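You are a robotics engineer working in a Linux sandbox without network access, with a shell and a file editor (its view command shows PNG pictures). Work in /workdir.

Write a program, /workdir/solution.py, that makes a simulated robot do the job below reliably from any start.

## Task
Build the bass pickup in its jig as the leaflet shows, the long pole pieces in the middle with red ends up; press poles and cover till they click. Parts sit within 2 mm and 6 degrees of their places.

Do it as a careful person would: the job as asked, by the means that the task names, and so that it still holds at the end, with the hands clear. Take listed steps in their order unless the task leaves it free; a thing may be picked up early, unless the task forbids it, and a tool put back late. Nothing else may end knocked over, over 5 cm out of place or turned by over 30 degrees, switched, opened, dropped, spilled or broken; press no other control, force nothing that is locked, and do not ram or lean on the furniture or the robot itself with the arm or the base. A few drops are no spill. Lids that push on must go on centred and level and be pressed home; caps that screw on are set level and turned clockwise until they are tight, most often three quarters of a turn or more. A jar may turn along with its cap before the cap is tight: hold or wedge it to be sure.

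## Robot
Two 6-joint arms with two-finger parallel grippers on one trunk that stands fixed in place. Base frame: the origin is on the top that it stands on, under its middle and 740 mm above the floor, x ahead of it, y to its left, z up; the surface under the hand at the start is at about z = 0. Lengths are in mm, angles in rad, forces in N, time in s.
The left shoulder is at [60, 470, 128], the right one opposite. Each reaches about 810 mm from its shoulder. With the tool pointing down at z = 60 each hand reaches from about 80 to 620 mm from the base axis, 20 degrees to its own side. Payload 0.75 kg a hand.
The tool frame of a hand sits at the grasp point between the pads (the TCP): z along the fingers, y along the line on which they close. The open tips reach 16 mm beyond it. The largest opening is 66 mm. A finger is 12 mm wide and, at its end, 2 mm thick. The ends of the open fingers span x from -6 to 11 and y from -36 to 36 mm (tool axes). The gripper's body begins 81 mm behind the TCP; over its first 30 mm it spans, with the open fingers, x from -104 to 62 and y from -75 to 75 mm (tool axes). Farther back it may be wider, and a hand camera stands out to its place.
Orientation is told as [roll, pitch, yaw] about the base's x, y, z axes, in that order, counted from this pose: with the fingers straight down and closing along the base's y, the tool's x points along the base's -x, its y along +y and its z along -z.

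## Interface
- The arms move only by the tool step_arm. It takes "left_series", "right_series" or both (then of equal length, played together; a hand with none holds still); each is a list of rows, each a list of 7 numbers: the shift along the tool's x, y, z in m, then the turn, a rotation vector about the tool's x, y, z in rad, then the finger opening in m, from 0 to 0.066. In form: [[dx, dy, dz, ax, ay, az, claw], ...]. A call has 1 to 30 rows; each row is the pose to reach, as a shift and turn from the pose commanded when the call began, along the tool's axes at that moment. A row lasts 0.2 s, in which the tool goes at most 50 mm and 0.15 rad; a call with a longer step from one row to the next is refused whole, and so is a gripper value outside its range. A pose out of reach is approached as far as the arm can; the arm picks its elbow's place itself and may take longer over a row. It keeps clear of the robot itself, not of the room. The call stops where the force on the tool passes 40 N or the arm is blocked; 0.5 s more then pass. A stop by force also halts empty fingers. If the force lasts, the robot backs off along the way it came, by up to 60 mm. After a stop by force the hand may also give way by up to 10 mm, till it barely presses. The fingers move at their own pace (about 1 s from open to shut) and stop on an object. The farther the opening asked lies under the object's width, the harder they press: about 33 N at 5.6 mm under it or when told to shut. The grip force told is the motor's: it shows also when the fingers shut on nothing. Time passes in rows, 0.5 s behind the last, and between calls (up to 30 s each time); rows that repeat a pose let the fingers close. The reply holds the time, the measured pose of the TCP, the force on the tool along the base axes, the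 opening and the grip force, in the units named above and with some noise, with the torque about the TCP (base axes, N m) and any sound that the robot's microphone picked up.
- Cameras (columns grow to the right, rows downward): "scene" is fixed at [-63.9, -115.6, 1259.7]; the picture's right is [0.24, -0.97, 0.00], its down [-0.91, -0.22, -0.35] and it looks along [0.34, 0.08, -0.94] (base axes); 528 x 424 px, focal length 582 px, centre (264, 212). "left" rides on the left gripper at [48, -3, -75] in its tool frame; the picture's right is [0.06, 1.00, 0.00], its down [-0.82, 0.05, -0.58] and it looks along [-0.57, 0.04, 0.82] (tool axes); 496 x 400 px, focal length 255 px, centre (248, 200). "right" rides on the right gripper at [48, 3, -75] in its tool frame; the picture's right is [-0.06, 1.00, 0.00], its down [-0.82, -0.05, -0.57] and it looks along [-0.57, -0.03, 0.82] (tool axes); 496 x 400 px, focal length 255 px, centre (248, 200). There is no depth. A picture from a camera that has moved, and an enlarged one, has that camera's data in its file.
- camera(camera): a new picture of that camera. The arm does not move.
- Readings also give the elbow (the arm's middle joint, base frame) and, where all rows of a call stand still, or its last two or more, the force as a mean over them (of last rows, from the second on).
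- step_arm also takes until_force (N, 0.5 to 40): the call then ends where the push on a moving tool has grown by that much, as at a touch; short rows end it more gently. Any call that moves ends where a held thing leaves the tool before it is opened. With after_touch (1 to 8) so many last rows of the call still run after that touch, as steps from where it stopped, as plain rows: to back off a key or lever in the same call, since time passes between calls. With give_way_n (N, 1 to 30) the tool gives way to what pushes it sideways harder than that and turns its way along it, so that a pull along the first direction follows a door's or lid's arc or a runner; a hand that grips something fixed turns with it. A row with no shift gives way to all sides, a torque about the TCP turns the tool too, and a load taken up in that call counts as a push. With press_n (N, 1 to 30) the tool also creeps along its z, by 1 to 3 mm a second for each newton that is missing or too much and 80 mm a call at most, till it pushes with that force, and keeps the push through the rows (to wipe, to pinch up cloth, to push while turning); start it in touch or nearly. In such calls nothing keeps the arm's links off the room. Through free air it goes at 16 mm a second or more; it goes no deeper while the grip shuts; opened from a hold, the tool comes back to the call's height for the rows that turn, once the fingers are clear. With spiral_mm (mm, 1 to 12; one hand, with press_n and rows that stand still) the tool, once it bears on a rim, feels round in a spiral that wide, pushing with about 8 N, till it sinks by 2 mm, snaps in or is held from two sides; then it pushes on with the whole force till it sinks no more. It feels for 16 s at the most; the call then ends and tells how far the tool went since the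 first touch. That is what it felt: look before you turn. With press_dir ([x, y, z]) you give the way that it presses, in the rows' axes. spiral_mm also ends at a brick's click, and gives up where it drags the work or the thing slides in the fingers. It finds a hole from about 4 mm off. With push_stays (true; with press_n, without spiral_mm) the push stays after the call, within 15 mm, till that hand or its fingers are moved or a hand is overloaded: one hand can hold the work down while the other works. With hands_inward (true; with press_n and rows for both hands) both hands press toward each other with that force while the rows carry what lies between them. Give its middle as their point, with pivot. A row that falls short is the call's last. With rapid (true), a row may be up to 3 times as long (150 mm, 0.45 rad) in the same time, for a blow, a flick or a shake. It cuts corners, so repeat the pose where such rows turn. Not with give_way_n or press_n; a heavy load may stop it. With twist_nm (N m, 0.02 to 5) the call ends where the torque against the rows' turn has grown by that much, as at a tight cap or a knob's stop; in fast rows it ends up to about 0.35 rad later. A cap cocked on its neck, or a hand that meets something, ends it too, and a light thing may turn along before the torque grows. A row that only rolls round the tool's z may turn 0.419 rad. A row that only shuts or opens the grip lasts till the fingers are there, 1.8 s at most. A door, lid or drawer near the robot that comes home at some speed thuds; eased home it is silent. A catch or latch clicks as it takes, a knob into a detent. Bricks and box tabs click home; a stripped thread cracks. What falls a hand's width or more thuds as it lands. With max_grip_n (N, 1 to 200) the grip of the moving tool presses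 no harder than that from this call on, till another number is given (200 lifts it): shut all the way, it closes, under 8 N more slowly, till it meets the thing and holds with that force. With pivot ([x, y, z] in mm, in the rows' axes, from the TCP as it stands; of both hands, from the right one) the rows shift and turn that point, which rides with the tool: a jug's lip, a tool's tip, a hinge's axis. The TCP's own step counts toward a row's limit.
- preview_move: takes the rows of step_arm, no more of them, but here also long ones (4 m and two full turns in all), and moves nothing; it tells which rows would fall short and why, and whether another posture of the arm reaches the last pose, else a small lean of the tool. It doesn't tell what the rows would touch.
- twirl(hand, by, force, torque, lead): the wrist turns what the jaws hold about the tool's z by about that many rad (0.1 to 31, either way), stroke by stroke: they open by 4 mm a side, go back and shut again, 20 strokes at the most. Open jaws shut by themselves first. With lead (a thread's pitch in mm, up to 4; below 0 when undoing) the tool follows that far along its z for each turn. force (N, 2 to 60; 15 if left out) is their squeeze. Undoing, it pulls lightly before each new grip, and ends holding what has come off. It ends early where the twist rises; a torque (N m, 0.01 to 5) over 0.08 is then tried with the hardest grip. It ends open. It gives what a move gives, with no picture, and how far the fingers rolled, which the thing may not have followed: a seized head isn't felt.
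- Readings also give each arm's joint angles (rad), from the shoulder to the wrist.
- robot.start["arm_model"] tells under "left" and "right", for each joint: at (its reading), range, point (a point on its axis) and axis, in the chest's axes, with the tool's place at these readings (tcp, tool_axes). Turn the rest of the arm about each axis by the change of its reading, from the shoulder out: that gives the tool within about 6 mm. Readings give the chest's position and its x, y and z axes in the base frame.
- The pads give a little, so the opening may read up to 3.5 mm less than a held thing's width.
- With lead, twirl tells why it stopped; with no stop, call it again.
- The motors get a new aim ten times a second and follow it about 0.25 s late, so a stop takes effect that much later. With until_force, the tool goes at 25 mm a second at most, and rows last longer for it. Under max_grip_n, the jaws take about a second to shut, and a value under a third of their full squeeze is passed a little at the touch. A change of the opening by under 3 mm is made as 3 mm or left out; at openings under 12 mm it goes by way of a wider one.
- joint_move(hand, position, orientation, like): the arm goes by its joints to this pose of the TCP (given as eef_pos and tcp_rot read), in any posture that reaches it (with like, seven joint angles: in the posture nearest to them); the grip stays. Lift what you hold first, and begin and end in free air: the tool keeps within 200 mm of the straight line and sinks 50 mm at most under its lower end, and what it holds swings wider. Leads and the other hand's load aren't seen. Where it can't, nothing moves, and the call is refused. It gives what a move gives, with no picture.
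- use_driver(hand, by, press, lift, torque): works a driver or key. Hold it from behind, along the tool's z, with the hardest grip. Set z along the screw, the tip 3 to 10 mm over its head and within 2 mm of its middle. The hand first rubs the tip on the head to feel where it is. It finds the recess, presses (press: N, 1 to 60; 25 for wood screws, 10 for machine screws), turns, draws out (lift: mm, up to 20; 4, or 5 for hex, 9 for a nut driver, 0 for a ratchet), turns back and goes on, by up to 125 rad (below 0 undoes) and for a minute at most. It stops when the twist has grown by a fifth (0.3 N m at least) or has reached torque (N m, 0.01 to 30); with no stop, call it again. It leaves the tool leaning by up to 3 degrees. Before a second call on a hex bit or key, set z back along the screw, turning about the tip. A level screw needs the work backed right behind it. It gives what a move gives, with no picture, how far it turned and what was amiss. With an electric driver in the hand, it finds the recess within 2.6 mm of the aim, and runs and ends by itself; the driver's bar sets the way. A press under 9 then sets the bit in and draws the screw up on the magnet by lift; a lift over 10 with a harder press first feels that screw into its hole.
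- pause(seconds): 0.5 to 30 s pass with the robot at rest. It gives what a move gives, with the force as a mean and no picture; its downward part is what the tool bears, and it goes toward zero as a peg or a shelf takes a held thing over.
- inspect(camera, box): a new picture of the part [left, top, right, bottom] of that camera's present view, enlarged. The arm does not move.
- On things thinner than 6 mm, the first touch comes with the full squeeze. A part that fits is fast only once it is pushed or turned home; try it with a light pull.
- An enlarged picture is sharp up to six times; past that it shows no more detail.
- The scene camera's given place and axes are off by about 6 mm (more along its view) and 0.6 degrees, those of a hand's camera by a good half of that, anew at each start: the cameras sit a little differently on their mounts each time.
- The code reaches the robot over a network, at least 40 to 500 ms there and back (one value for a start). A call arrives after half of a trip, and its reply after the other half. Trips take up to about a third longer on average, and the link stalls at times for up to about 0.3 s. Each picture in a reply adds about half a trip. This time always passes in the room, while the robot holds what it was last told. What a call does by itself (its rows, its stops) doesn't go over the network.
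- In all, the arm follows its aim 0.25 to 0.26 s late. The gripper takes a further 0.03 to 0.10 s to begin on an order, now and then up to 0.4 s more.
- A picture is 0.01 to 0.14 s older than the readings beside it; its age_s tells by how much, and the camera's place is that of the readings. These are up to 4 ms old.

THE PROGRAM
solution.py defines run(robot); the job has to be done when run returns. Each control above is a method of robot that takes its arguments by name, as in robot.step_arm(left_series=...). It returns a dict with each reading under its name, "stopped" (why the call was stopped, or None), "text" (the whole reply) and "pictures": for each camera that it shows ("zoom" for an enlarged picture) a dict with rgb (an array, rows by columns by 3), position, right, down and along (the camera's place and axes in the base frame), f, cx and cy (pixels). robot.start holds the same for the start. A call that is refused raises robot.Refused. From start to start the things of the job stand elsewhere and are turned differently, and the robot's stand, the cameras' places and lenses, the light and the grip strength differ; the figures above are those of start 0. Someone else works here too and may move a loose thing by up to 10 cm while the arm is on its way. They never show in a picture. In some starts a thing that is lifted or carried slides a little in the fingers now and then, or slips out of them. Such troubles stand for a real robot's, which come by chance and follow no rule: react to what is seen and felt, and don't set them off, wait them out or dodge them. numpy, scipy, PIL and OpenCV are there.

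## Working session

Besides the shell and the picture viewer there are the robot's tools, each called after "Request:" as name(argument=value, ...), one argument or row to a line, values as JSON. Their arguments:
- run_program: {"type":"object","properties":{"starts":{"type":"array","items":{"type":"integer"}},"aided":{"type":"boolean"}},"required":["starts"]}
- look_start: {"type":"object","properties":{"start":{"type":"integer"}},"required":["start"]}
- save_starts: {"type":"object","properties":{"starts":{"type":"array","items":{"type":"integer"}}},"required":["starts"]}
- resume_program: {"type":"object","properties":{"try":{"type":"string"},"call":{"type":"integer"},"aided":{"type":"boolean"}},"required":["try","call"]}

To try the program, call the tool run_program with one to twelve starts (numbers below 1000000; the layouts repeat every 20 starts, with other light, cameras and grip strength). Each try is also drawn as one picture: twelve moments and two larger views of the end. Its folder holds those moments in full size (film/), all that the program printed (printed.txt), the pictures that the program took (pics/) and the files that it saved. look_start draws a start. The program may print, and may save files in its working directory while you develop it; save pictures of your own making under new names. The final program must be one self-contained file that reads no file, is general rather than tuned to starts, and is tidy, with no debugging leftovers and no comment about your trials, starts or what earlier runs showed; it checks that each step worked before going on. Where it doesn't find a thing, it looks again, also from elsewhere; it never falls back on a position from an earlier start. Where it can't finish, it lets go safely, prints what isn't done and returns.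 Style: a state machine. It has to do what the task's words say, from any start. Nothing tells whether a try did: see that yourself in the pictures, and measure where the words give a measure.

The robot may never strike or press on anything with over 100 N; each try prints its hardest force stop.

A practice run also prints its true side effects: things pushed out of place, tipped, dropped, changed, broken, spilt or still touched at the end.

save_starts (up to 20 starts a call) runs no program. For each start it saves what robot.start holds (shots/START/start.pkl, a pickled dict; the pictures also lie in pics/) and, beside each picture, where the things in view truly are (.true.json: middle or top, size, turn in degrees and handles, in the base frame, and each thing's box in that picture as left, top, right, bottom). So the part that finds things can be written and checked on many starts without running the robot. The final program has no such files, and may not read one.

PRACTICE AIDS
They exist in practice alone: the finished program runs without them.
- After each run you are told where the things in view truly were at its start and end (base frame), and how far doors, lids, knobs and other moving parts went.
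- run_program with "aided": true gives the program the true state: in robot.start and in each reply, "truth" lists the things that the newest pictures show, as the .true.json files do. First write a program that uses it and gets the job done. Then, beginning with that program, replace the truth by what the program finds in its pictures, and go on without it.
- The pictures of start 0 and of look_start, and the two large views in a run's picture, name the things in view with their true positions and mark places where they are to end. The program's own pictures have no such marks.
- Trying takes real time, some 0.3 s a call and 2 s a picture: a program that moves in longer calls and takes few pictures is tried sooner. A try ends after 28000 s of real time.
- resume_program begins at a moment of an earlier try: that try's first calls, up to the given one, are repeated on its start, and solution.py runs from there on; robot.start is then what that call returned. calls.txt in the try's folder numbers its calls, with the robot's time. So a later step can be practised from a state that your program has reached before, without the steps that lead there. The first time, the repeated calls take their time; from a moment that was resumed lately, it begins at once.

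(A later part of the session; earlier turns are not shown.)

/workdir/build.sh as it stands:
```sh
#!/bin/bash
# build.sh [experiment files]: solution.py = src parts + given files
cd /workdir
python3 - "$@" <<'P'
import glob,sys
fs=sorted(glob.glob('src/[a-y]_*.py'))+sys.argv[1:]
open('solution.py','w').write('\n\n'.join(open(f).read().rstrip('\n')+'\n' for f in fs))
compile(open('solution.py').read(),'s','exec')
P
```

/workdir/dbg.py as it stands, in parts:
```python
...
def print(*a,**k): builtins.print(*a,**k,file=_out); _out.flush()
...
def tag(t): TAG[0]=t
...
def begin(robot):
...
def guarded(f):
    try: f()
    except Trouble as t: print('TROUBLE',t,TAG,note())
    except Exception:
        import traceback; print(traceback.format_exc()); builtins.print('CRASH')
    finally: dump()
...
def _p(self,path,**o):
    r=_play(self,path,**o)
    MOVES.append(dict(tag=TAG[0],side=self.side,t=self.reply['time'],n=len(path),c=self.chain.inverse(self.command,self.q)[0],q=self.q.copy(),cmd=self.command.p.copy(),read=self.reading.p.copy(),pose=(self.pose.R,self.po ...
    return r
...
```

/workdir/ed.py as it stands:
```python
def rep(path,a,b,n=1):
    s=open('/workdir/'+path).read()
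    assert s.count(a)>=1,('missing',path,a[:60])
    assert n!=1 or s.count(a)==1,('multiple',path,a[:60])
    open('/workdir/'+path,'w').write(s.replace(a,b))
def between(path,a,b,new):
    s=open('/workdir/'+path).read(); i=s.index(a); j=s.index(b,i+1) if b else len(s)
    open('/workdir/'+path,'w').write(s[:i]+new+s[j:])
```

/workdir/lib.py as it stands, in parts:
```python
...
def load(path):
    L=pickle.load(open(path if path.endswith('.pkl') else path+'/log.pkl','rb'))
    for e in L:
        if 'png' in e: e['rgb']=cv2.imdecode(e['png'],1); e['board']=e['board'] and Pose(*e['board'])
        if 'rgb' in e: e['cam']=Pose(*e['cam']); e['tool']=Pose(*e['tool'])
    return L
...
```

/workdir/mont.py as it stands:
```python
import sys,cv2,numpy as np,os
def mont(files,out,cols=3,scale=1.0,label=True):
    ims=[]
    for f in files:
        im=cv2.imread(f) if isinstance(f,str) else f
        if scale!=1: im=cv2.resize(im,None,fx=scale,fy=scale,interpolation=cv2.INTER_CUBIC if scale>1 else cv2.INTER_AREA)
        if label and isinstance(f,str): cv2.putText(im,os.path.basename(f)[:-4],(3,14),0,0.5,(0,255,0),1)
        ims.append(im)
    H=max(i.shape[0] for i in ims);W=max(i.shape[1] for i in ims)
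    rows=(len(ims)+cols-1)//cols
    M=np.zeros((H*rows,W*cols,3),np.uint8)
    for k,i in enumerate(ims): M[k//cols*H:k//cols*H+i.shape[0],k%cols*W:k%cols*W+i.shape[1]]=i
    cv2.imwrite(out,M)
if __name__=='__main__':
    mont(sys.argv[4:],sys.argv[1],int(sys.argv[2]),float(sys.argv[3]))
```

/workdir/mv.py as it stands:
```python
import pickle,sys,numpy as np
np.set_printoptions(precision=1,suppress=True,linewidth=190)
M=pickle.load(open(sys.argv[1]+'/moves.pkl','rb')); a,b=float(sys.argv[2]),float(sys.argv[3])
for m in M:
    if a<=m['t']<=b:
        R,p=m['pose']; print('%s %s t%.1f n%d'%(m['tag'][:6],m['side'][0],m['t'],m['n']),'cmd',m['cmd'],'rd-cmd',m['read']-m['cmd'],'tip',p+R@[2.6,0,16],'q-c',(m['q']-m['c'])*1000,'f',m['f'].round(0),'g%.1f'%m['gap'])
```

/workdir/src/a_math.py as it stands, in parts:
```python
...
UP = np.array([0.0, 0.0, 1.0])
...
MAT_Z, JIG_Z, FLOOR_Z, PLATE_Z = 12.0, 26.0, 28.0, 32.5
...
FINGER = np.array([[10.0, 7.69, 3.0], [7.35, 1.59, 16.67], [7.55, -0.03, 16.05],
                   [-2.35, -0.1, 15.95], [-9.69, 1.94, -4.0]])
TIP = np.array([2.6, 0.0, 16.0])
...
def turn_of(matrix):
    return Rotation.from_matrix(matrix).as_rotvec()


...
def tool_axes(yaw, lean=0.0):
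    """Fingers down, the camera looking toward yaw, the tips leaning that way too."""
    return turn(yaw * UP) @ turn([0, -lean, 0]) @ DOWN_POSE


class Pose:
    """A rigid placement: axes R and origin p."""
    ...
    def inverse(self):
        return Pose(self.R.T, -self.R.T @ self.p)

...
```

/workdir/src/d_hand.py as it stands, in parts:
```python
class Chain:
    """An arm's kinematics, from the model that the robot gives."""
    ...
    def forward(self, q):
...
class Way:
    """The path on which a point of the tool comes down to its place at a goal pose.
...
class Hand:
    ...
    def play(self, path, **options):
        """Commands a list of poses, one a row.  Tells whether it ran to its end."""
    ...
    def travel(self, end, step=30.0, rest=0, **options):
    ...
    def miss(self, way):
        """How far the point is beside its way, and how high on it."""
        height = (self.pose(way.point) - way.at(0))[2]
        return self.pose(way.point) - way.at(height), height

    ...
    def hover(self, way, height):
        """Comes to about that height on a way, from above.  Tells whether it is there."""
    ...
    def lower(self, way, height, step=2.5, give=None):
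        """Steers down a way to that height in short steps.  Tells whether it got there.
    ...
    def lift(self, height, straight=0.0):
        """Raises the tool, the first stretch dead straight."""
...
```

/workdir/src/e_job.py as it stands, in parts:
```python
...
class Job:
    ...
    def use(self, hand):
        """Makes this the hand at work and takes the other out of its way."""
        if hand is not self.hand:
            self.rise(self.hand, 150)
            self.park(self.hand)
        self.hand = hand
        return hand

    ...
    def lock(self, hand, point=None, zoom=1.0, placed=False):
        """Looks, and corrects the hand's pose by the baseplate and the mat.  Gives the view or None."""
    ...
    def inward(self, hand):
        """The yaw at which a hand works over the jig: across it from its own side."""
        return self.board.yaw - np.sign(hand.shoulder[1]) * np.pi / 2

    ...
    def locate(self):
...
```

```bash
cd /workdir; cat > t5.py <<'P'
from lib import *
for d in ('runs/019_start0','runs/019_start10','runs/018_start3'):
    M=pickle.load(open(d+'/moves.pkl','rb')); S=pickle.load(open('shots/%s/start.pkl'%d.split('start')[1],'rb')); C=Chain(S,'left')
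    A=[];b=[]
    for m in M:
        if m['side']!='left' or m['n']>2: continue
        J=C.forward(m['q'])[1].copy(); J[:3]/=1000
        G=np.linalg.inv(J.T)[:3]*(m['q']-m['c'])
        A.append(np.hstack([G,np.eye(3)])); b.append(m['f'])
    A=np.vstack(A);b=np.concatenate(b); x=np.linalg.lstsq(A,b,rcond=None)[0]; print(d,x,np.std(A@x-b))
    Q=np.array([m['q']-m['c'] for m in M if m['side']=='left'])*1000; print(np.percentile(Q,[3,50,97],0))
P
python3 t5.py; python3 mv.py runs/019_start0 65 105 | cut -c1-170
```

```text
runs/019_start0 [117.08  83.06  88.97 316.75 -99.14  40.41   2.73   0.56   3.33] 5.105440157909851
[[ -3.87 -10.77 -25.69 -12.79  -0.95  -4.6 ]
 [  1.07  21.17  -8.11  -5.68  14.99   5.31]
 [  3.98  43.89  20.45   1.33  26.75  12.09]]
runs/019_start10 [165.43  70.68 -24.12  82.43  26.36   7.77   4.    -5.08   0.14] 6.578768686401283
[[ -4.55 -17.28 -23.52 -14.8  -45.89 -11.52]
 [ -0.55  11.68 -10.59  -8.23  19.07   6.72]
 [  3.02  43.91  73.08   3.4   28.91  14.6 ]]
runs/018_start3 [ 55.91 105.77 -18.59 159.04  13.3  -42.16   5.23  -4.57   2.3 ] 0.9244362042478272
[[ -3.66  -3.35 -18.56 -10.59   7.06  -5.87]
 [ -1.12  20.01 -10.7   -4.95  18.6    3.66]
 [  3.84  34.56   8.42   4.89  27.18  12.25]]
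take l t65.2 n3 cmd [380.2 119.1 109.4] rd-cmd [ -3.5   3.2 -14.3] tip [377.9 114.2  82.4] q-c [-0.8 22.5 10.3 -0.7  5.7 -3.9] f [ 0. -0. -8.] g8.0
carry l t67.8 n7 cmd [367.3 -66.7 120.4] rd-cmd [-1.1  4.4 -2.5] tip [368.7 -69.4 104.2] q-c [ -2.2 -10.3  24.   -0.7  -0.4  -1.3] f [-12.  18.  -5.] g8.0
carry l t68.9 n2 cmd [365.7 -69.3 103.9] rd-cmd [1.  3.1 4.5] tip [369.5 -73.4  94.7] q-c [-2.9 -8.2 -1.5 -5.1 13.9  6.2] f [ 4. -4.  6.] g8.0
carry l t69.9 n1 cmd [361.8 -66.7  88.9] rd-cmd [ 0.3  4.3 -8.9] tip [365.  -69.6  66.2] q-c [-2.9 11.3  2.4 -6.1 13.2  5.8] f [  8. -12.   2.] g8.0
carry l t71.9 n2 cmd [366.8 -66.4 119.9] rd-cmd [-3.   2.5 -5.2] tip [366.8 -71.4 101.4] q-c [ 2.2  1.9  9.  -2.2 10.  -1.9] f [-11.  16.  -5.] g8.0
carry l t73.0 n2 cmd [367.2 -67.2 106.2] rd-cmd [-1.3  1.2  4.1] tip [369.2 -73.5  97.1] q-c [  1.8  -2.9 -10.4  -5.4  19.9   7.4] f [ 2. -5.  6.] g8.0
carry l t73.9 n1 cmd [363.6 -64.5  88.8] rd-cmd [-1.4  2.1 -9.8] tip [365.6 -69.9  65.7] q-c [-0.3 18.5 -7.4 -0.8 18.   2.3] f [  8. -14.   3.] g8.0
carry l t75.7 n2 cmd [367.  -66.4 120.2] rd-cmd [ -2.1   3.3 -10.2] tip [367.7 -70.4  96.4] q-c [ 1.2  5.  18.8 -4.4  1.2 -3.9] f [-9. 13. -5.] g8.0
carry l t76.6 n1 cmd [366.6 -68.2 111.6] rd-cmd [-0.2  3.4  0.6] tip [369.4 -72.2  98.6] q-c [-1.9 -3.8  1.6 -4.6 14.7 -3.3] f [-2.  4.  1.] g8.0
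carry l t77.5 n1 cmd [362.8 -66.8  92.6] rd-cmd [ 1.   3.5 -9.1] tip [367.  -70.7  69.9] q-c [ -2.5  18.7 -11.3  -9.4  21.9   9.8] f [  7. -12.   3.] g8.0
carry l t79.1 n1 cmd [367.  -66.6 120.4] rd-cmd [-2.7  2.7 -8.9] tip [367.  -71.2  97.7] q-c [ 1.3  1.2 23.1  0.4 -3.7 -3.1] f [-10.  14.  -4.] g8.0
carry l t80.0 n1 cmd [367.2 -67.6 110.4] rd-cmd [-0.8  1.5  2.5] tip [369.4 -73.5  99.1] q-c [-0.  -4.7 -0.8 -1.5 10.2  3.2] f [ 2. -4.  5.] g8.0
carry l t80.9 n1 cmd [363.4 -65.   91. ] rd-cmd [ 0.6  3.3 -8.1] tip [367.1 -68.9  69. ] q-c [-2.8 15.2 -7.3 -5.7 18.6  6.6] f [  8. -11.   2.] g8.0
carry l t82.5 n1 cmd [366.8 -66.5 120.3] rd-cmd [ -2.1   2.8 -10.8] tip [367.6 -71.   95.8] q-c [ 0.9  2.8 26.  -1.  -7.9 -0.5] f [-7. 13. -5.] g8.0
carry l t83.4 n1 cmd [366.4 -67.7 112.2] rd-cmd [-0.6  2.6 -0.7] tip [368.9 -72.5  97.8] q-c [-0.8 -1.6  2.1 -3.1 11.5  4.3] f [-3.  6.  2.] g8.0
carry l t84.4 n1 cmd [363.1 -66.   94. ] rd-cmd [  0.2   3.5 -12.7] tip [366.7 -69.8  67.5] q-c [-1.8 19.   0.  -7.2 11.2  3.4] f [ 10. -15.   1.] g8.0
insert l t86.0 n1 cmd [360.6 -64.8  91.5] rd-cmd [ -0.1   3.3 -18.4] tip [363.9 -69.   59.5] q-c [-0.5 28.8 -0.4 -9.3  8.5  6.7] f [ 13. -18.   1.] g8.0
insert l t87.6 n1 cmd [358.9 -63.8  89. ] rd-cmd [  0.2   3.2 -20.5] tip [362.4 -67.8  54.6] q-c [-1.4 35.8 -6.6 -7.8 12.3  7. ] f [ 13. -19.  -0.] g8.0
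insert l t88.5 n1 cmd [357.6 -63.5  86.5] rd-cmd [  0.1   3.5 -21.8] tip [361.  -67.2  50.7] q-c [-1.1 37.1 -5.1 -8.8 11.1  7.2] f [ 14. -20.  -1.] g8.0
insert l t89.4 n1 cmd [356.8 -63.3  84. ] rd-cmd [ -0.7   3.4 -21.4] tip [359.4 -67.2  48.6] q-c [ 0.1 35.7 -3.8 -9.2 10.9  8.7] f [ 14. -21.  -1.] g8.0
insert l t90.3 n1 cmd [356.9 -63.   82.3] rd-cmd [ -1.3   3.4 -20.9] tip [358.9 -66.9  47.4] q-c [ 0.4 33.   0.1 -7.3  8.6  6. ] f [ 13. -20.   0.] g8.0
insert l t91.2 n1 cmd [357.1 -62.9  80.8] rd-cmd [ -1.4   3.1 -19.2] tip [359.  -67.1  47.6] q-c [ 1.  32.6 -5.  -8.2 13.7  8.1] f [ 11. -16.  -2.] g8.0
insert l t92.1 n1 cmd [357.4 -62.6  79.3] rd-cmd [ -1.8   3.1 -19.6] tip [359.  -66.8  45.8] q-c [ 1.2 30.9 -0.1 -6.6  8.9  6.8] f [ 11. -19.  -1.] g8.0
insert l t93.0 n1 cmd [357.5 -62.4  77.8] rd-cmd [ -2.    2.7 -18.6] tip [358.9 -67.1  45.3] q-c [ 2.  29.3 -0.1 -7.1  7.8  6.3] f [ 12. -17.   1.] g8.0
insert l t93.9 n1 cmd [357.7 -62.1  76.3] rd-cmd [ -2.    2.  -16.8] tip [359.2 -67.5  45.6] q-c [ 2.9 29.6 -6.3 -8.5 12.1  9. ] f [ 12. -17.   0.] g8.0
insert l t94.8 n1 cmd [357.7 -61.4  74.8] rd-cmd [ -2.6   1.9 -17.3] tip [358.6 -66.9  43.6] q-c [ 3.5 29.3 -4.1 -7.6 10.6  8.8] f [ 11. -17.  -1.] g8.0
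insert l t95.7 n1 cmd [358.1 -61.2  73.3] rd-cmd [ -2.8   2.3 -17.5] tip [358.8 -66.3  41.9] q-c [ 3.4 27.8 -0.6 -7.   9.   7. ] f [ 11. -16.   0.] g8.0
insert l t96.6 n1 cmd [358.4 -61.4  72.3] rd-cmd [ -3.    2.3 -16.3] tip [358.9 -66.5  42.1] q-c [ 4.  24.2  2.5 -7.9  6.5  8.2] f [  9. -15.  -1.] g8.0
insert l t97.5 n1 cmd [358.6 -61.5  71.2] rd-cmd [ -2.9   2.5 -15.1] tip [359.2 -66.4  42.2] q-c [ 3.7 22.9  0.7 -8.3  9.6  8.7] f [ 4. -7. -2.] g8.0
insert l t98.4 n1 cmd [358.3 -60.9  69.2] rd-cmd [ -2.4   1.5 -13.3] tip [359.5 -66.8  42. ] q-c [ 3.6 24.  -6.6 -7.7 12.9  8.6] f [  8. -14.   2.] g8.0
insert l t99.3 n1 cmd [358.  -60.3  67.2] rd-cmd [ -2.3   0.8 -12.7] tip [359.3 -67.   40.6] q-c [ 3.4 23.8 -7.3 -5.1 10.5  7.3] f [ 11. -16.   3.] g8.0
insert l t100.2 n1 cmd [357.7 -59.7  65.2] rd-cmd [ -2.2   0.2 -10.8] tip [359.2 -67.   40.5] q-c [ 4.1 21.5 -8.8 -6.2 10.2 10.1] f [ 11. -18.   3.] g8.0
insert l t101.1 n1 cmd [357.3 -59.2  63.2] rd-cmd [-1.8 -0.3 -8.8] tip [359.2 -67.   40.6] q-c [  3.8  21.2 -14.5  -5.7  14.4  10.8] f [  9. -17.   4.] g8.0
insert l t102.0 n1 cmd [357.  -58.6  61.2] rd-cmd [-1.6 -0.7 -6.8] tip [359.2 -66.9  40.6] q-c [  3.8  16.3 -10.7  -4.7   8.8  10.5] f [ 11. -16.   6.] g8.0
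insert l t102.9 n1 cmd [356.7 -58.   59.2] rd-cmd [-1.5 -0.7 -4.8] tip [359.1 -66.3  40.6] q-c [ 3.3 11.7 -8.  -3.2  6.8  7.7] f [ 10. -16.   6.] g8.0
insert l t103.8 n1 cmd [356.4 -57.4  57.2] rd-cmd [-1.3 -1.2 -2.8] tip [359.1 -66.3  40.6] q-c [ 3.4  8.7 -8.2 -3.   5.5  8.3] f [ 10. -16.   6.] g8.0
insert l t104.7 n1 cmd [356.1 -56.8  55.2] rd-cmd [-1.1 -1.8 -0.9] tip [359.  -66.3  40.5] q-c [  3.9   7.2 -11.5  -4.5   7.2  10.7] f [ 10. -16.   7.] g8.0
```

```bash
cd /workdir; ls runs/019_start0; sed -n 60,62p runs/019_start0/calls.txt | cut -c1-300; python3 - <<'P'
from ed import *
rep('dbg.py',"f=self.force.copy(),","f=self.force.copy(),m=np.array(self.reply[self.side+'_wrist_torque']),")
P
cat > e4.py <<'P'
def run(robot):
    job,state=begin(robot); R=job.right; L=job.left
    def go():
        job.locate()
        rng=np.random.default_rng(0)
        for hand,lean,spot in ((L,0.42,[-75,40]),(R,0.0,[-75,0])):
            job.use(hand); hand.opening=0.0; tag('press'+hand.side[0])
            axes=tool_axes(job.inward(hand),lean); point=FINGER[2]*[1,0,1] if lean else TIP
            way=Way(hand,Pose(axes,job.board([*spot,MAT_Z])-axes@point),point,straight=12)
            hand.hover(way,30); job.lock(hand); hand.lower(way,5); job.lock(hand); hand.lower(way,-3,2.0,4.0)
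            K=np.array([80,80,80,10,10,10.])*1000
            eased=hand.command
            for k in range(12):
                q=hand.chain.inverse(hand.command,hand.q)[0]
                J=hand.chain.forward(hand.q)[1]; arm=hand.reading.R@point
                F=-2.0*UP; tau=J.T@np.r_[F,np.cross(arm,F)]
                hand.play([hand.chain.forward(q+tau/K)[0]])
                print(hand.side,k,hand.miss(way),turn_of(hand.pose.R@way.goal.R.T)*1000,hand.force,hand.reply['stopped'])
                if hand.reply['stopped']: break
                if k in (3,7,11): job.lock(hand); print('  locked',hand.miss(way),turn_of(hand.pose.R@way.goal.R.T)*1000)
            hand.travel(eased,step=8); hand.lift(60)
    guarded(go)
P
./build.sh dbg.py e4.py
```

```text
calls.txt
dbg.txt
film
film.png
log.pkl
moves.pkl
pics
printed.txt
solution.py
states.pkl
60 65.2 s step_arm
61 65.4 s inspect
62 67.8 s step_arm
```

Request:
run_program(
  starts=[0,10],
)

```text
start 0: the program ran to its end; ended at 95 s after 89 calls; force stops 2, the hardest at 43 N; side effects: none; picture: runs/020_start0/film.png
truly, at the start (base frame, mm): pickup coil middle [393.0, -140.0, 18.0], turned -3.0 degrees; pickup coil middle [486.0, -223.0, 18.0], turned -98.0 degrees; short pole piece middle [380.0, 165.0, 23.0], turned -90.0 degrees; long pole piece middle [425.0, 165.0, 25.0], turned -90.0 degrees; long pole piece middle [335.0, 165.0, 25.0], turned -90.0 degrees; short pole piece middle [380.0, 81.0, 23.0], turned -90.0 degrees; short pole piece middle [425.0, 81.0, 23.0], turned -90.0 degrees; long pole piece middle [380.0, 123.0, 25.0], turned -90.0 degrees; long pole piece middle [425.0, 123.0, 25.0], turned -90.0 degrees; short pole piece middle [335.0, 123.0, 23.0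], turned -90.0 degrees; pickup cover middle [211.0, -132.0, 18.0], turned -89.0 degrees; pickup baseplate middle [345.0, -50.0, 29.0], turned -90.0 degrees; pickup project board middle [365.0, -50.0, 16.0], turned -90.0 degrees; pickup leaflet middle [636.0, -56.0, 133.0], turned -88.0 degrees; tour t-shirt middle [364.0, 436.0, 35.0], its own corners (two of the hem, then the upper outer ends) [[388.0, 376.0, 1.0], [341.0, 427.0, 1.0], [375.0, 542.0, 1.0], [403.0, 460.0, 1.0]], the middle of its top edge [386.0, 452.0, 77.0], 17% lying open
truly, at the end (base frame, mm): pickup coil middle [393.0, -140.0, 18.0], turned -3.0 degrees; pickup coil middle [486.0, -223.0, 18.0], turned -98.0 degrees; short pole piece middle [380.0, 81.0, 23.0], turned -90.0 degrees; short pole piece middle [425.0, 81.0, 23.0], turned -90.0 degrees; long pole piece middle [380.0, 123.0, 25.0], turned -90.0 degrees; pickup cover middle [210.0, -131.0, 18.0], turned -89.0 degrees; pickup baseplate middle [345.0, -50.0, 29.0], turned -90.0 degrees; pickup project board middle [365.0, -50.0, 16.0], turned -90.0 degrees; tour t-shirt middle [364.0, 436.0, 35.0], its own corners (two of the hem, then the upper outer ends) [[388.0, 376.0, 1.0], [341.0, 427.0, 1.0], [375.0, 542.0, 1.0], [403.0, 460.0, 1.0]], the middle of its top edge [386.0, 452.0, 77.0], 17% lying open; pickup leaflet middle [636.0, -56.0, 133.0], turned -88.0 degrees

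start 10: the program ran to its end; ended at 91 s after 95 calls; force stops 2, the hardest at 46 N; side effects: none; picture: runs/020_start10/film.png
truly, at the start (base frame, mm): pickup coil middle [487.0, -133.0, 18.0], turned 127.0 degrees; pickup coil middle [468.0, 90.0, 18.0], turned 100.0 degrees; short pole piece middle [380.0, 165.0, 23.0], turned -90.0 degrees; long pole piece middle [425.0, 165.0, 25.0], turned -90.0 degrees; long pole piece middle [335.0, 165.0, 25.0], turned -90.0 degrees; short pole piece middle [380.0, 81.0, 23.0], turned -90.0 degrees; short pole piece middle [425.0, 81.0, 23.0], turned -90.0 degrees; long pole piece middle [380.0, 123.0, 25.0], turned -90.0 degrees; long pole piece middle [425.0, 123.0, 25.0], turned -90.0 degrees; short pole piece middle [335.0, 123.0, 23.0], turned -90.0 degrees; pickup cover middle [228.0, -174.0, 22.0], turned -169.0 degrees; pickup baseplate middle [345.0, -50.0, 29.0], turned -90.0 degrees; pickup project board middle [365.0, -50.0, 16.0], turned -90.0 degrees; pickup leaflet middle [635.0, -50.0, 133.0], turned -90.0 degrees; tour t-shirt middle [364.0, 436.0, 35.0], its own corners (two of the hem, then the upper outer ends) [[388.0, 376.0, 1.0], [341.0, 427.0, 1.0], [375.0, 542.0, 1.0], [403.0, 460.0, 1.0]], the middle of its top edge [386.0, 452.0, 77.0], 17% lying open; orange patch plug middle [328.0, -489.0, 7.0], turned 11.0 degrees
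truly, at the end (base frame, mm): pickup coil middle [487.0, -133.0, 18.0], turned 127.0 degrees; pickup coil middle [468.0, 91.0, 18.0], turned 100.0 degrees; short pole piece middle [380.0, 81.0, 23.0], turned -90.0 degrees; short pole piece middle [425.0, 81.0, 23.0], turned -90.0 degrees; long pole piece middle [380.0, 123.0, 25.0], turned -90.0 degrees; long pole piece middle [425.0, 123.0, 25.0], turned -90.0 degrees; short pole piece middle [335.0, 123.0, 23.0], turned -90.0 degrees; pickup cover middle [228.0, -174.0, 22.0], turned -169.0 degrees; pickup baseplate middle [345.0, -50.0, 29.0], turned -90.0 degrees; pickup project board middle [365.0, -50.0, 16.0], turned -90.0 degrees; tour t-shirt middle [364.0, 436.0, 35.0], its own corners (two of the hem, then the upper outer ends) [[388.0, 376.0, 1.0], [341.0, 427.0, 1.0], [375.0, 542.0, 1.0], [403.0, 460.0, 1.0]], the middle of its top edge [386.0, 452.0, 77.0], 17% lying open; pickup leaflet middle [635.0, -50.0, 133.0], turned -90.0 degrees
```

```bash
cd /workdir; cat runs/020_start0/dbg.txt | sed 's/array//g' | cut -c1-150; cat > t5.py <<'P'
from lib import *
for d in ('runs/020_start0','runs/020_start10'):
  for side in('left','right'):
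    M=pickle.load(open(d+'/moves.pkl','rb')); S=pickle.load(open('shots/%s/start.pkl'%d.split('start')[1],'rb')); C=Chain(S,side)
    T=[];D=[]
    for m in M:
        if m['side']!=side or m['n']>2 or not m['tag'].startswith('press'): continue
        J=C.forward(m['q'])[1].copy(); J[:3]/=1000
        T.append(J.T@np.r_[m['f'],m['m']]); D.append(m['q']-m['c'])
    T=np.array(T);D=np.array(D)
    print(d,side,[ '%.0f %+.2f (%.2f)'%(*np.polyfit(D[:,j],T[:,j],1),np.corrcoef(D[:,j],T[:,j])[0,1]) for j in range(6)])
    if d[-1]=='0' and d[-2]=='t': print(np.hstack([D*1000,T])[-16::2])
P
python3 t5.py
```

```text
left 0 (([ 0.43, -1.36,  0.  ]), -0.28107993680706045) [-29.98 -20.36  10.61] [-0.7 -1.1 11.8] None
left 1 (([ 0.46, -1.35,  0.  ]), -0.38658524411664885) [-29.86 -22.17   9.45] [ 2.5 -7.6 16.4] None
left 2 (([-0.22, -0.63,  0.  ]), -0.3839919462644943) [-26.16 -20.05   5.46] [  5.5 -12.9  24.4] None
left 3 (([-0.4 ,  0.19,  0.  ]), -0.17759689314667781) [-23.44 -18.02   2.5 ] [  9.7 -20.4  29.4] None
  locked (([-0.38, -0.63,  0.  ]), -0.11729512397141306) [-23.17 -20.09   3.66]
left 4 (([-0.59,  0.2 ,  0.  ]), -0.10347015630060596) [-25.89 -18.48   0.52] [-0.8  0.  -0.5] stopped in row 1 (left hand): the force on the tool pas
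right 0 (([ 0.11, -0.72,  0.  ]), 0.06235240596850211) [-11.55  -4.5    8.1 ] [ -8.5 -18.6  15.6] None
right 1 (([ 0.01, -0.72,  0.  ]), -0.03697609040013994) [-11.54  -4.5    8.12] [ -6.6 -13.8  24. ] None
right 2 (([ 0.01, -0.62,  0.  ]), -0.03790599834825947) [-11.54  -4.5    8.11] [-1.1 -3.  33.2] None
right 3 (([-0.07, -0.6 ,  0.  ]), -0.01999770389176625) [-11.41  -6.49   8.18] [ 1.  -0.3 39.9] None
  locked (([ 0.42, -2.03,  0.  ]), 0.07907400425512634) [-12.81  -4.32   7.02]
right 4 (([ 1.13, -1.03,  0.  ]), -0.08784612416184068) [-11.26  -5.4    5.82] [0.5 1.3 0.4] stopped in row 1 (right hand): the force on the tool pass
runs/020_start0 left ['139 -0.09 (0.49)', '164 -2.49 (0.92)', '383 -1.05 (0.92)', '54 +0.38 (0.84)', '73 -2.33 (0.57)', '-2 +0.00 (-0.13)']
[[ -2.55  -4.35  -3.54  -6.23  15.7    4.83  -0.71  -2.13  -2.49  -0.03  -0.84  -0.02]
 [ -1.52 -10.29  -3.97  -8.07  14.82   6.57  -0.16  -2.46  -2.1    0.1   -0.49  -0.02]
 [ -1.25 -11.21  -4.77  -5.85  17.76   4.48  -0.06  -3.05  -2.85   0.16  -0.77  -0.03]
 [  0.41 -11.81  -1.76  -5.57  15.27   4.52   0.05  -3.47  -2.86   0.19  -0.64  -0.03]
 [  0.79 -17.06  -5.54  -5.24  16.99   6.18   0.08  -4.82  -2.75   0.19  -0.2   -0.04]
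 [  1.35 -43.19 -22.06   3.97 -12.05   6.23   0.19  -9.92  -8.65   0.89  -3.05   0.11]
 [ -0.03 -70.84 -39.38  16.47 -28.38  -0.64  -0.72 -18.28 -18.01   1.54  -6.75   0.18]
 [ -0.22 -17.13  -2.75  -1.21   4.5   -0.97   0.57  -1.97   1.57   0.1    1.53   0.04]]
runs/020_start0 right ['111 +0.02 (0.69)', '185 -0.57 (0.88)', '371 -3.74 (0.83)', '7 -0.02 (0.05)', '112 -0.63 (0.29)', '6 +0.01 (0.63)']
[[  2.03  -2.5    0.29   0.99   9.53  -1.07   0.42  -2.15  -3.01   0.18  -1.1    0.04]
 [  1.86  -8.7    2.62  -0.76   7.94   0.42   0.44  -2.58  -2.41   0.13  -0.43   0.02]
 [  0.88 -13.01   9.18  -0.74   5.72  -0.63  -0.62  -2.4   -2.52  -0.24  -0.57   0.01]
 [ -2.32 -17.2   18.21   1.34  10.02  -4.59   0.24  -1.54   2.08   0.01   2.45  -0.04]
 [ -3.54 -28.45  22.8    0.9   13.12  -5.54  -0.32  -2.68   2.84  -0.22   3.61  -0.  ]
 [ -2.56 -49.14   6.44   1.36  18.43  -3.75  -0.15 -10.    -1.66  -0.07   2.91  -0.01]
 [ -1.53 -72.9   -6.08   1.45  19.53  -1.92  -0.43 -18.21 -10.27  -0.08   0.59  -0.03]
 [ -0.98 -24.44  16.06  -2.66   7.13  -1.6    0.18   0.08   4.42  -0.04   3.45  -0.02]]
runs/020_start10 left ['142 -0.20 (0.49)', '155 -2.08 (0.93)', '389 -2.23 (0.92)', '50 +0.51 (0.73)', '59 -2.16 (0.52)', '5 -0.07 (0.35)']
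runs/020_start10 right ['112 -0.06 (0.59)', '273 -1.36 (0.96)', '432 +1.35 (0.95)', '58 -0.05 (0.94)', '-9 -0.06 (-0.08)', '-8 -0.03 (-0.41)']
```

```bash
cd /workdir; python3 - <<'P'
import pickle,glob,numpy as np
np.set_printoptions(precision=1,suppress=True,linewidth=190)
for d in sorted(glob.glob('runs/0[12][890]_start*')):
    if not ('018' in d or '019' in d or '020' in d): continue
    M=pickle.load(open(d+'/moves.pkl','rb'))
    for side in('left','right'):
        S=[m for m in M if m['side']==side]; up=[];dn=[]
        for a,b in zip(S,S[1:]):
            dz=b['read']-a['read']
            if b['read'][2]<130 and b['tag']!='locate' and np.linalg.norm(dz[:2])<.5*abs(dz[2]):
                (up if dz[2]>1.5 else dn if dz[2]<-1.5 else []).append(b['q']-b['c'])
        if up: print(d[5:],side,len(up),np.median(up,0)*1000,np.std(up,0)*1000,len(dn),np.median(dn,0)*1000,np.std(dn,0)*1000)
P
python3 mv.py runs/020_start10 60 95 | cut -c1-170
```

```text
018_start0 left 8 [ 0.4 24.1 10.4 -3.7  3.4  2. ] [0.9 2.  3.  1.8 2.7 2.7] 44 [-0.4 17.9 -5.9 -8.7 15.8  8.2] [ 3.6 10.3  3.1  4.2  2.6  4.6]
018_start10 left 21 [-0.7 26.7  9.9 -1.5  5.6 -1.5] [1.9 4.6 2.3 2.3 2.4 2.9] 89 [ -1.2  20.1  -9.3 -10.   18.2   7.9] [ 2.2 15.6  3.4  3.4  4.   4. ]
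018_start3 left 8 [-1.  29.   6.9  3.   8.4 -5.4] [0.7 1.1 2.5 3.5 3.4 3.5] 49 [ -0.1  27.4 -11.9  -6.   20.1   5. ] [ 2.3 10.7  3.5  3.3  4.   4.1]
019_start0 left 31 [ 1.8  7.7 10.3 -2.2  4.2 -1.6] [ 2.2 14.2  9.6  2.8  6.1  3. ] 56 [ -0.5  27.3 -12.2  -7.8  20.1   6.6] [ 2.3 17.4  8.5  3.   5.5  3.2]
019_start10 left 51 [-1.6 27.3  5.2 -4.6 11.8  2.3] [ 2.5 26.3 51.1  4.9 30.1  7.5] 141 [ -1.    5.6 -12.8  -9.9  21.5   8.8] [ 1.8 21.6 28.   4.4 19.9  6.6]
020_start0 left 1 [-0.7 23.4  8.  -3.  -0.4  5.2] [0. 0. 0. 0. 0. 0.] 9 [-1.8  1.1 -4.6 -3.4 16.  -0.8] [ 1.1 16.6  3.3  3.7  5.   5. ]
020_start0 right 1 [-1.1 26.9  9.1  1.2 -3.1 -3.5] [0. 0. 0. 0. 0. 0.] 6 [ 1.4 -8.   4.7 -0.3  8.3 -0.4] [1.  7.6 5.4 0.6 2.8 1.9]
020_start10 left 1 [  0.2  26.7  16.5   4.8 -12.5  -5. ] [0. 0. 0. 0. 0. 0.] 9 [  0.2 -15.6  -1.2  -8.4  13.6   4.6] [ 1.7 14.7  2.9  1.5  2.1  4.3]
020_start10 right 1 [ 0.8 25.9 13.1  2.8 -7.1  1.3] [0. 0. 0. 0. 0. 0.] 12 [ 0.3 -5.4 -7.1  1.9 10.5 -1.7] [1.4 2.8 2.2 1.1 1.9 1.4]
pressl l t60.1 n4 cmd [273.7 -14.4  99.3] rd-cmd [ -1.8   3.1 -18.9] tip [269.9 -12.4  58.2] q-c [  0.2  26.7  16.5   4.8 -12.5  -5. ] f [-0.  2. -9.] g0.0
pressl l t61.3 n3 cmd [269.9 -12.  167.5] rd-cmd [ -1.1   0.2 -17.9] tip [268.5 -11.6 127.5] q-c [  0.   25.4  15.5   7.4 -11.5  -1.7] f [-1.  0. -8.] g0.0
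pressl l t64.5 n13 cmd [269.8 321.7 242. ] rd-cmd [ 0.2 -2.  -6.2] tip [287.3 328.6 220.6] q-c [-10.9   8.   14.8  22.  -15.5 -21.4] f [ 5. -4. -3.] g0.0
pressr r t67.4 n11 cmd [266.1 -35.3  97.8] rd-cmd [-0.7 -2.8  0.8] tip [266.5 -40.8  77.7] q-c [-4.3 -7.1  9.3  6.8  3.1 -0.6] f [ -8. -14.  -2.] g0.0
pressr r t68.4 n2 cmd [266.9 -36.   78.1] rd-cmd [0.1 0.7 4.8] tip [267.8 -37.9  62.1] q-c [ -0.5  -3.3 -11.1   2.1  13.9  -0.9] f [2. 3. 5.] g0.0
pressr r t69.2 n1 cmd [266.5 -41.3  66. ] rd-cmd [-0.8  0.9  1.7] tip [265.9 -43.1  47. ] q-c [ 0.1  2.  -8.9  5.  11.1 -6.1] f [2. 4. 4.] g0.0
pressr r t70.0 n1 cmd [267.4 -42.7  62. ] rd-cmd [-0.8  0.8  1.7] tip [266.6 -44.6  43. ] q-c [ 0.5 -0.5 -4.8  4.   6.1 -0.8] f [1. 4. 4.] g0.0
pressr r t70.8 n1 cmd [267.8 -43.1  60.7] rd-cmd [-1.1  1.1  2.7] tip [266.7 -44.7  42.7] q-c [ 1.1 -1.  -7.5  4.8  9.9 -2.1] f [2. 4. 5.] g0.0
pressr r t71.7 n1 cmd [268.2 -43.4  59.7] rd-cmd [-1.   0.9  3.1] tip [267.1 -45.3  42.1] q-c [ 0.7 -1.9 -7.4  4.7 10.8 -2.3] f [-1. -0.  4.] g0.0
pressr r t72.7 n1 cmd [267.1 -43.7  57.2] rd-cmd [0.2 1.3 4.2] tip [269.  -45.5  38.1] q-c [ -0.5  -1.5 -12.2   3.   13.5  -2.5] f [2. 2. 5.] g0.0
pressr r t73.5 n1 cmd [266.1 -44.7  53.9] rd-cmd [0.4 0.3 3.2] tip [268.  -47.5  33.8] q-c [-1.7 -1.7 -8.3  2.3 11.5 -1.7] f [2. 4. 5.] g0.0
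pressr r t74.3 n1 cmd [265.7 -44.8  51.4] rd-cmd [0.5 0.1 3.6] tip [267.6 -47.8  31.7] q-c [-2.4 -3.7 -6.3  3.2  9.9 -3. ] f [2. 2. 5.] g0.0
pressr r t75.1 n1 cmd [265.5 -45.2  48.7] rd-cmd [0.6 0.4 4.2] tip [267.4 -47.8  29.6] q-c [-1.7 -5.6 -5.7  2.1  8.3 -2. ] f [2. 3. 6.] g0.0
pressr r t76.0 n1 cmd [265.5 -45.9  45.7] rd-cmd [0.4 0.6 5.4] tip [267.1 -48.3  27.8] q-c [-1.2 -7.  -7.5  1.9 11.5 -0.9] f [2. 2. 6.] g0.0
pressr r t76.8 n1 cmd [265.7 -46.6  42.4] rd-cmd [0.5 1.7 5.2] tip [267.3 -47.8  24.3] q-c [  0.1  -5.2 -10.    0.8   9.7  -1.3] f [1. 2. 6.] g0.0
pressr r t77.6 n1 cmd [265.7 -47.4  39.9] rd-cmd [-0.1  1.7  4.9] tip [266.6 -48.7  21.5] q-c [  0.9  -4.  -11.    1.8  12.3  -2.8] f [2. 3. 5.] g0.0
pressr r t78.4 n1 cmd [266.2 -47.7  37.4] rd-cmd [-0.8  1.4  5.3] tip [266.2 -49.3  19.5] q-c [ 1.9 -6.7 -7.9  1.8 11.8 -1.9] f [0. 1. 5.] g0.0
pressr r t79.2 n1 cmd [266.9 -47.5  34.9] rd-cmd [-1.   1.2  5.4] tip [266.6 -49.3  17.1] q-c [ 2.1 -7.6 -6.7  1.9 11.4 -1.7] f [1. 2. 5.] g0.0
pressr r t80.3 n1 cmd [267.  -47.   32.9] rd-cmd [-1.   0.8  4.6] tip [267.  -49.4  14.7] q-c [ 1.8 -7.1 -4.8  1.5  9.8 -1.1] f [ 0. -0.  4.] g0.0
pressr r t81.1 n1 cmd [267.2 -46.8  30.9] rd-cmd [-0.7  1.   4.6] tip [267.4 -49.   12.7] q-c [ 1.4 -6.7 -5.3  2.   9.1 -1.8] f [1. 1. 5.] g0.0
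pressr r t81.9 n1 cmd [267.2 -46.9  28.9] rd-cmd [-1.1  1.4  6.3] tip [267.  -48.6  12.4] q-c [ 2.5 -8.9 -7.9  1.6 13.7  0. ] f [-2. -3. 10.] g0.0
pressr r t82.7 n1 cmd [267.4 -47.2  26.9] rd-cmd [-1.3  1.7  8.3] tip [267.  -48.7  12.3] q-c [  2.4 -11.  -11.6   3.2  20.3  -0. ] f [ 1.  4. 14.] g0.0
pressr r t83.5 n1 cmd [267.7 -47.4  24.9] rd-cmd [-1.6  1.9 10.3] tip [267.  -48.7  12.3] q-c [  3.1 -13.7 -14.2   2.8  25.5   1.6] f [ 1.  4. 18.] g0.0
pressr r t84.4 n1 cmd [266.6 -51.   17.4] rd-cmd [-0.5  5.6 17.7] tip [267.  -48.5  12.2] q-c [  3.7 -26.6 -18.7   6.9  21.5   2.3] f [-0.  1. 22.] g0.0
pressr r t85.2 n1 cmd [265.5 -54.8  10.1] rd-cmd [ 0.6  9.4 24.9] tip [266.9 -48.5  12.1] q-c [  3.3 -39.2 -23.6  13.   18.6   0.2] f [ 2.  7. 29.] g0.0
pressr r t86.0 n1 cmd [264.4 -58.6   2.8] rd-cmd [ 1.6 13.2 32.1] tip [266.9 -48.4  12. ] q-c [  4.4 -52.7 -27.1  16.2  13.7   0.7] f [ 5. 11. 35.] g0.0
pressr r t86.8 n1 cmd [263.1 -62.6  -4.3] rd-cmd [ 2.7 17.2 39. ] tip [266.8 -48.3  11.9] q-c [  6.4 -64.7 -33.3  16.7  12.1   0.9] f [ 2.  8. 37.] g0.0
pressr r t87.9 n1 cmd [268.  -45.8  35.2] rd-cmd [0. 0. 0.] tip [269.5 -49.2  13. ] q-c [0. 0. 0. 0. 0. 0.] f [ 0. -2.  0.] g0.4
pressr r t88.9 n2 cmd [267.7 -47.4  24.9] rd-cmd [-0.2  1.8 10.1] tip [268.9 -48.9  12.8] q-c [  4.5 -19.1  -4.8  -7.    8.9   0.1] f [ 1. -1. 10.] g0.0
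pressr r t89.7 n1 cmd [269.1 -44.9  39. ] rd-cmd [-1.2 -0.7 -3.6] tip [269.2 -49.   13. ] q-c [ 1.7 11.1 -6.3 -1.6 10.9  1.9] f [4. 4. 0.] g0.0
pressr r t91.2 n4 cmd [268.8 -44.8  98.7] rd-cmd [ -2.3  -2.5 -15.9] tip [269.6 -51.2  60.4] q-c [ 0.8 25.9 13.1  2.8 -7.1  1.3] f [ 1.  0. -8.] g0.0
```

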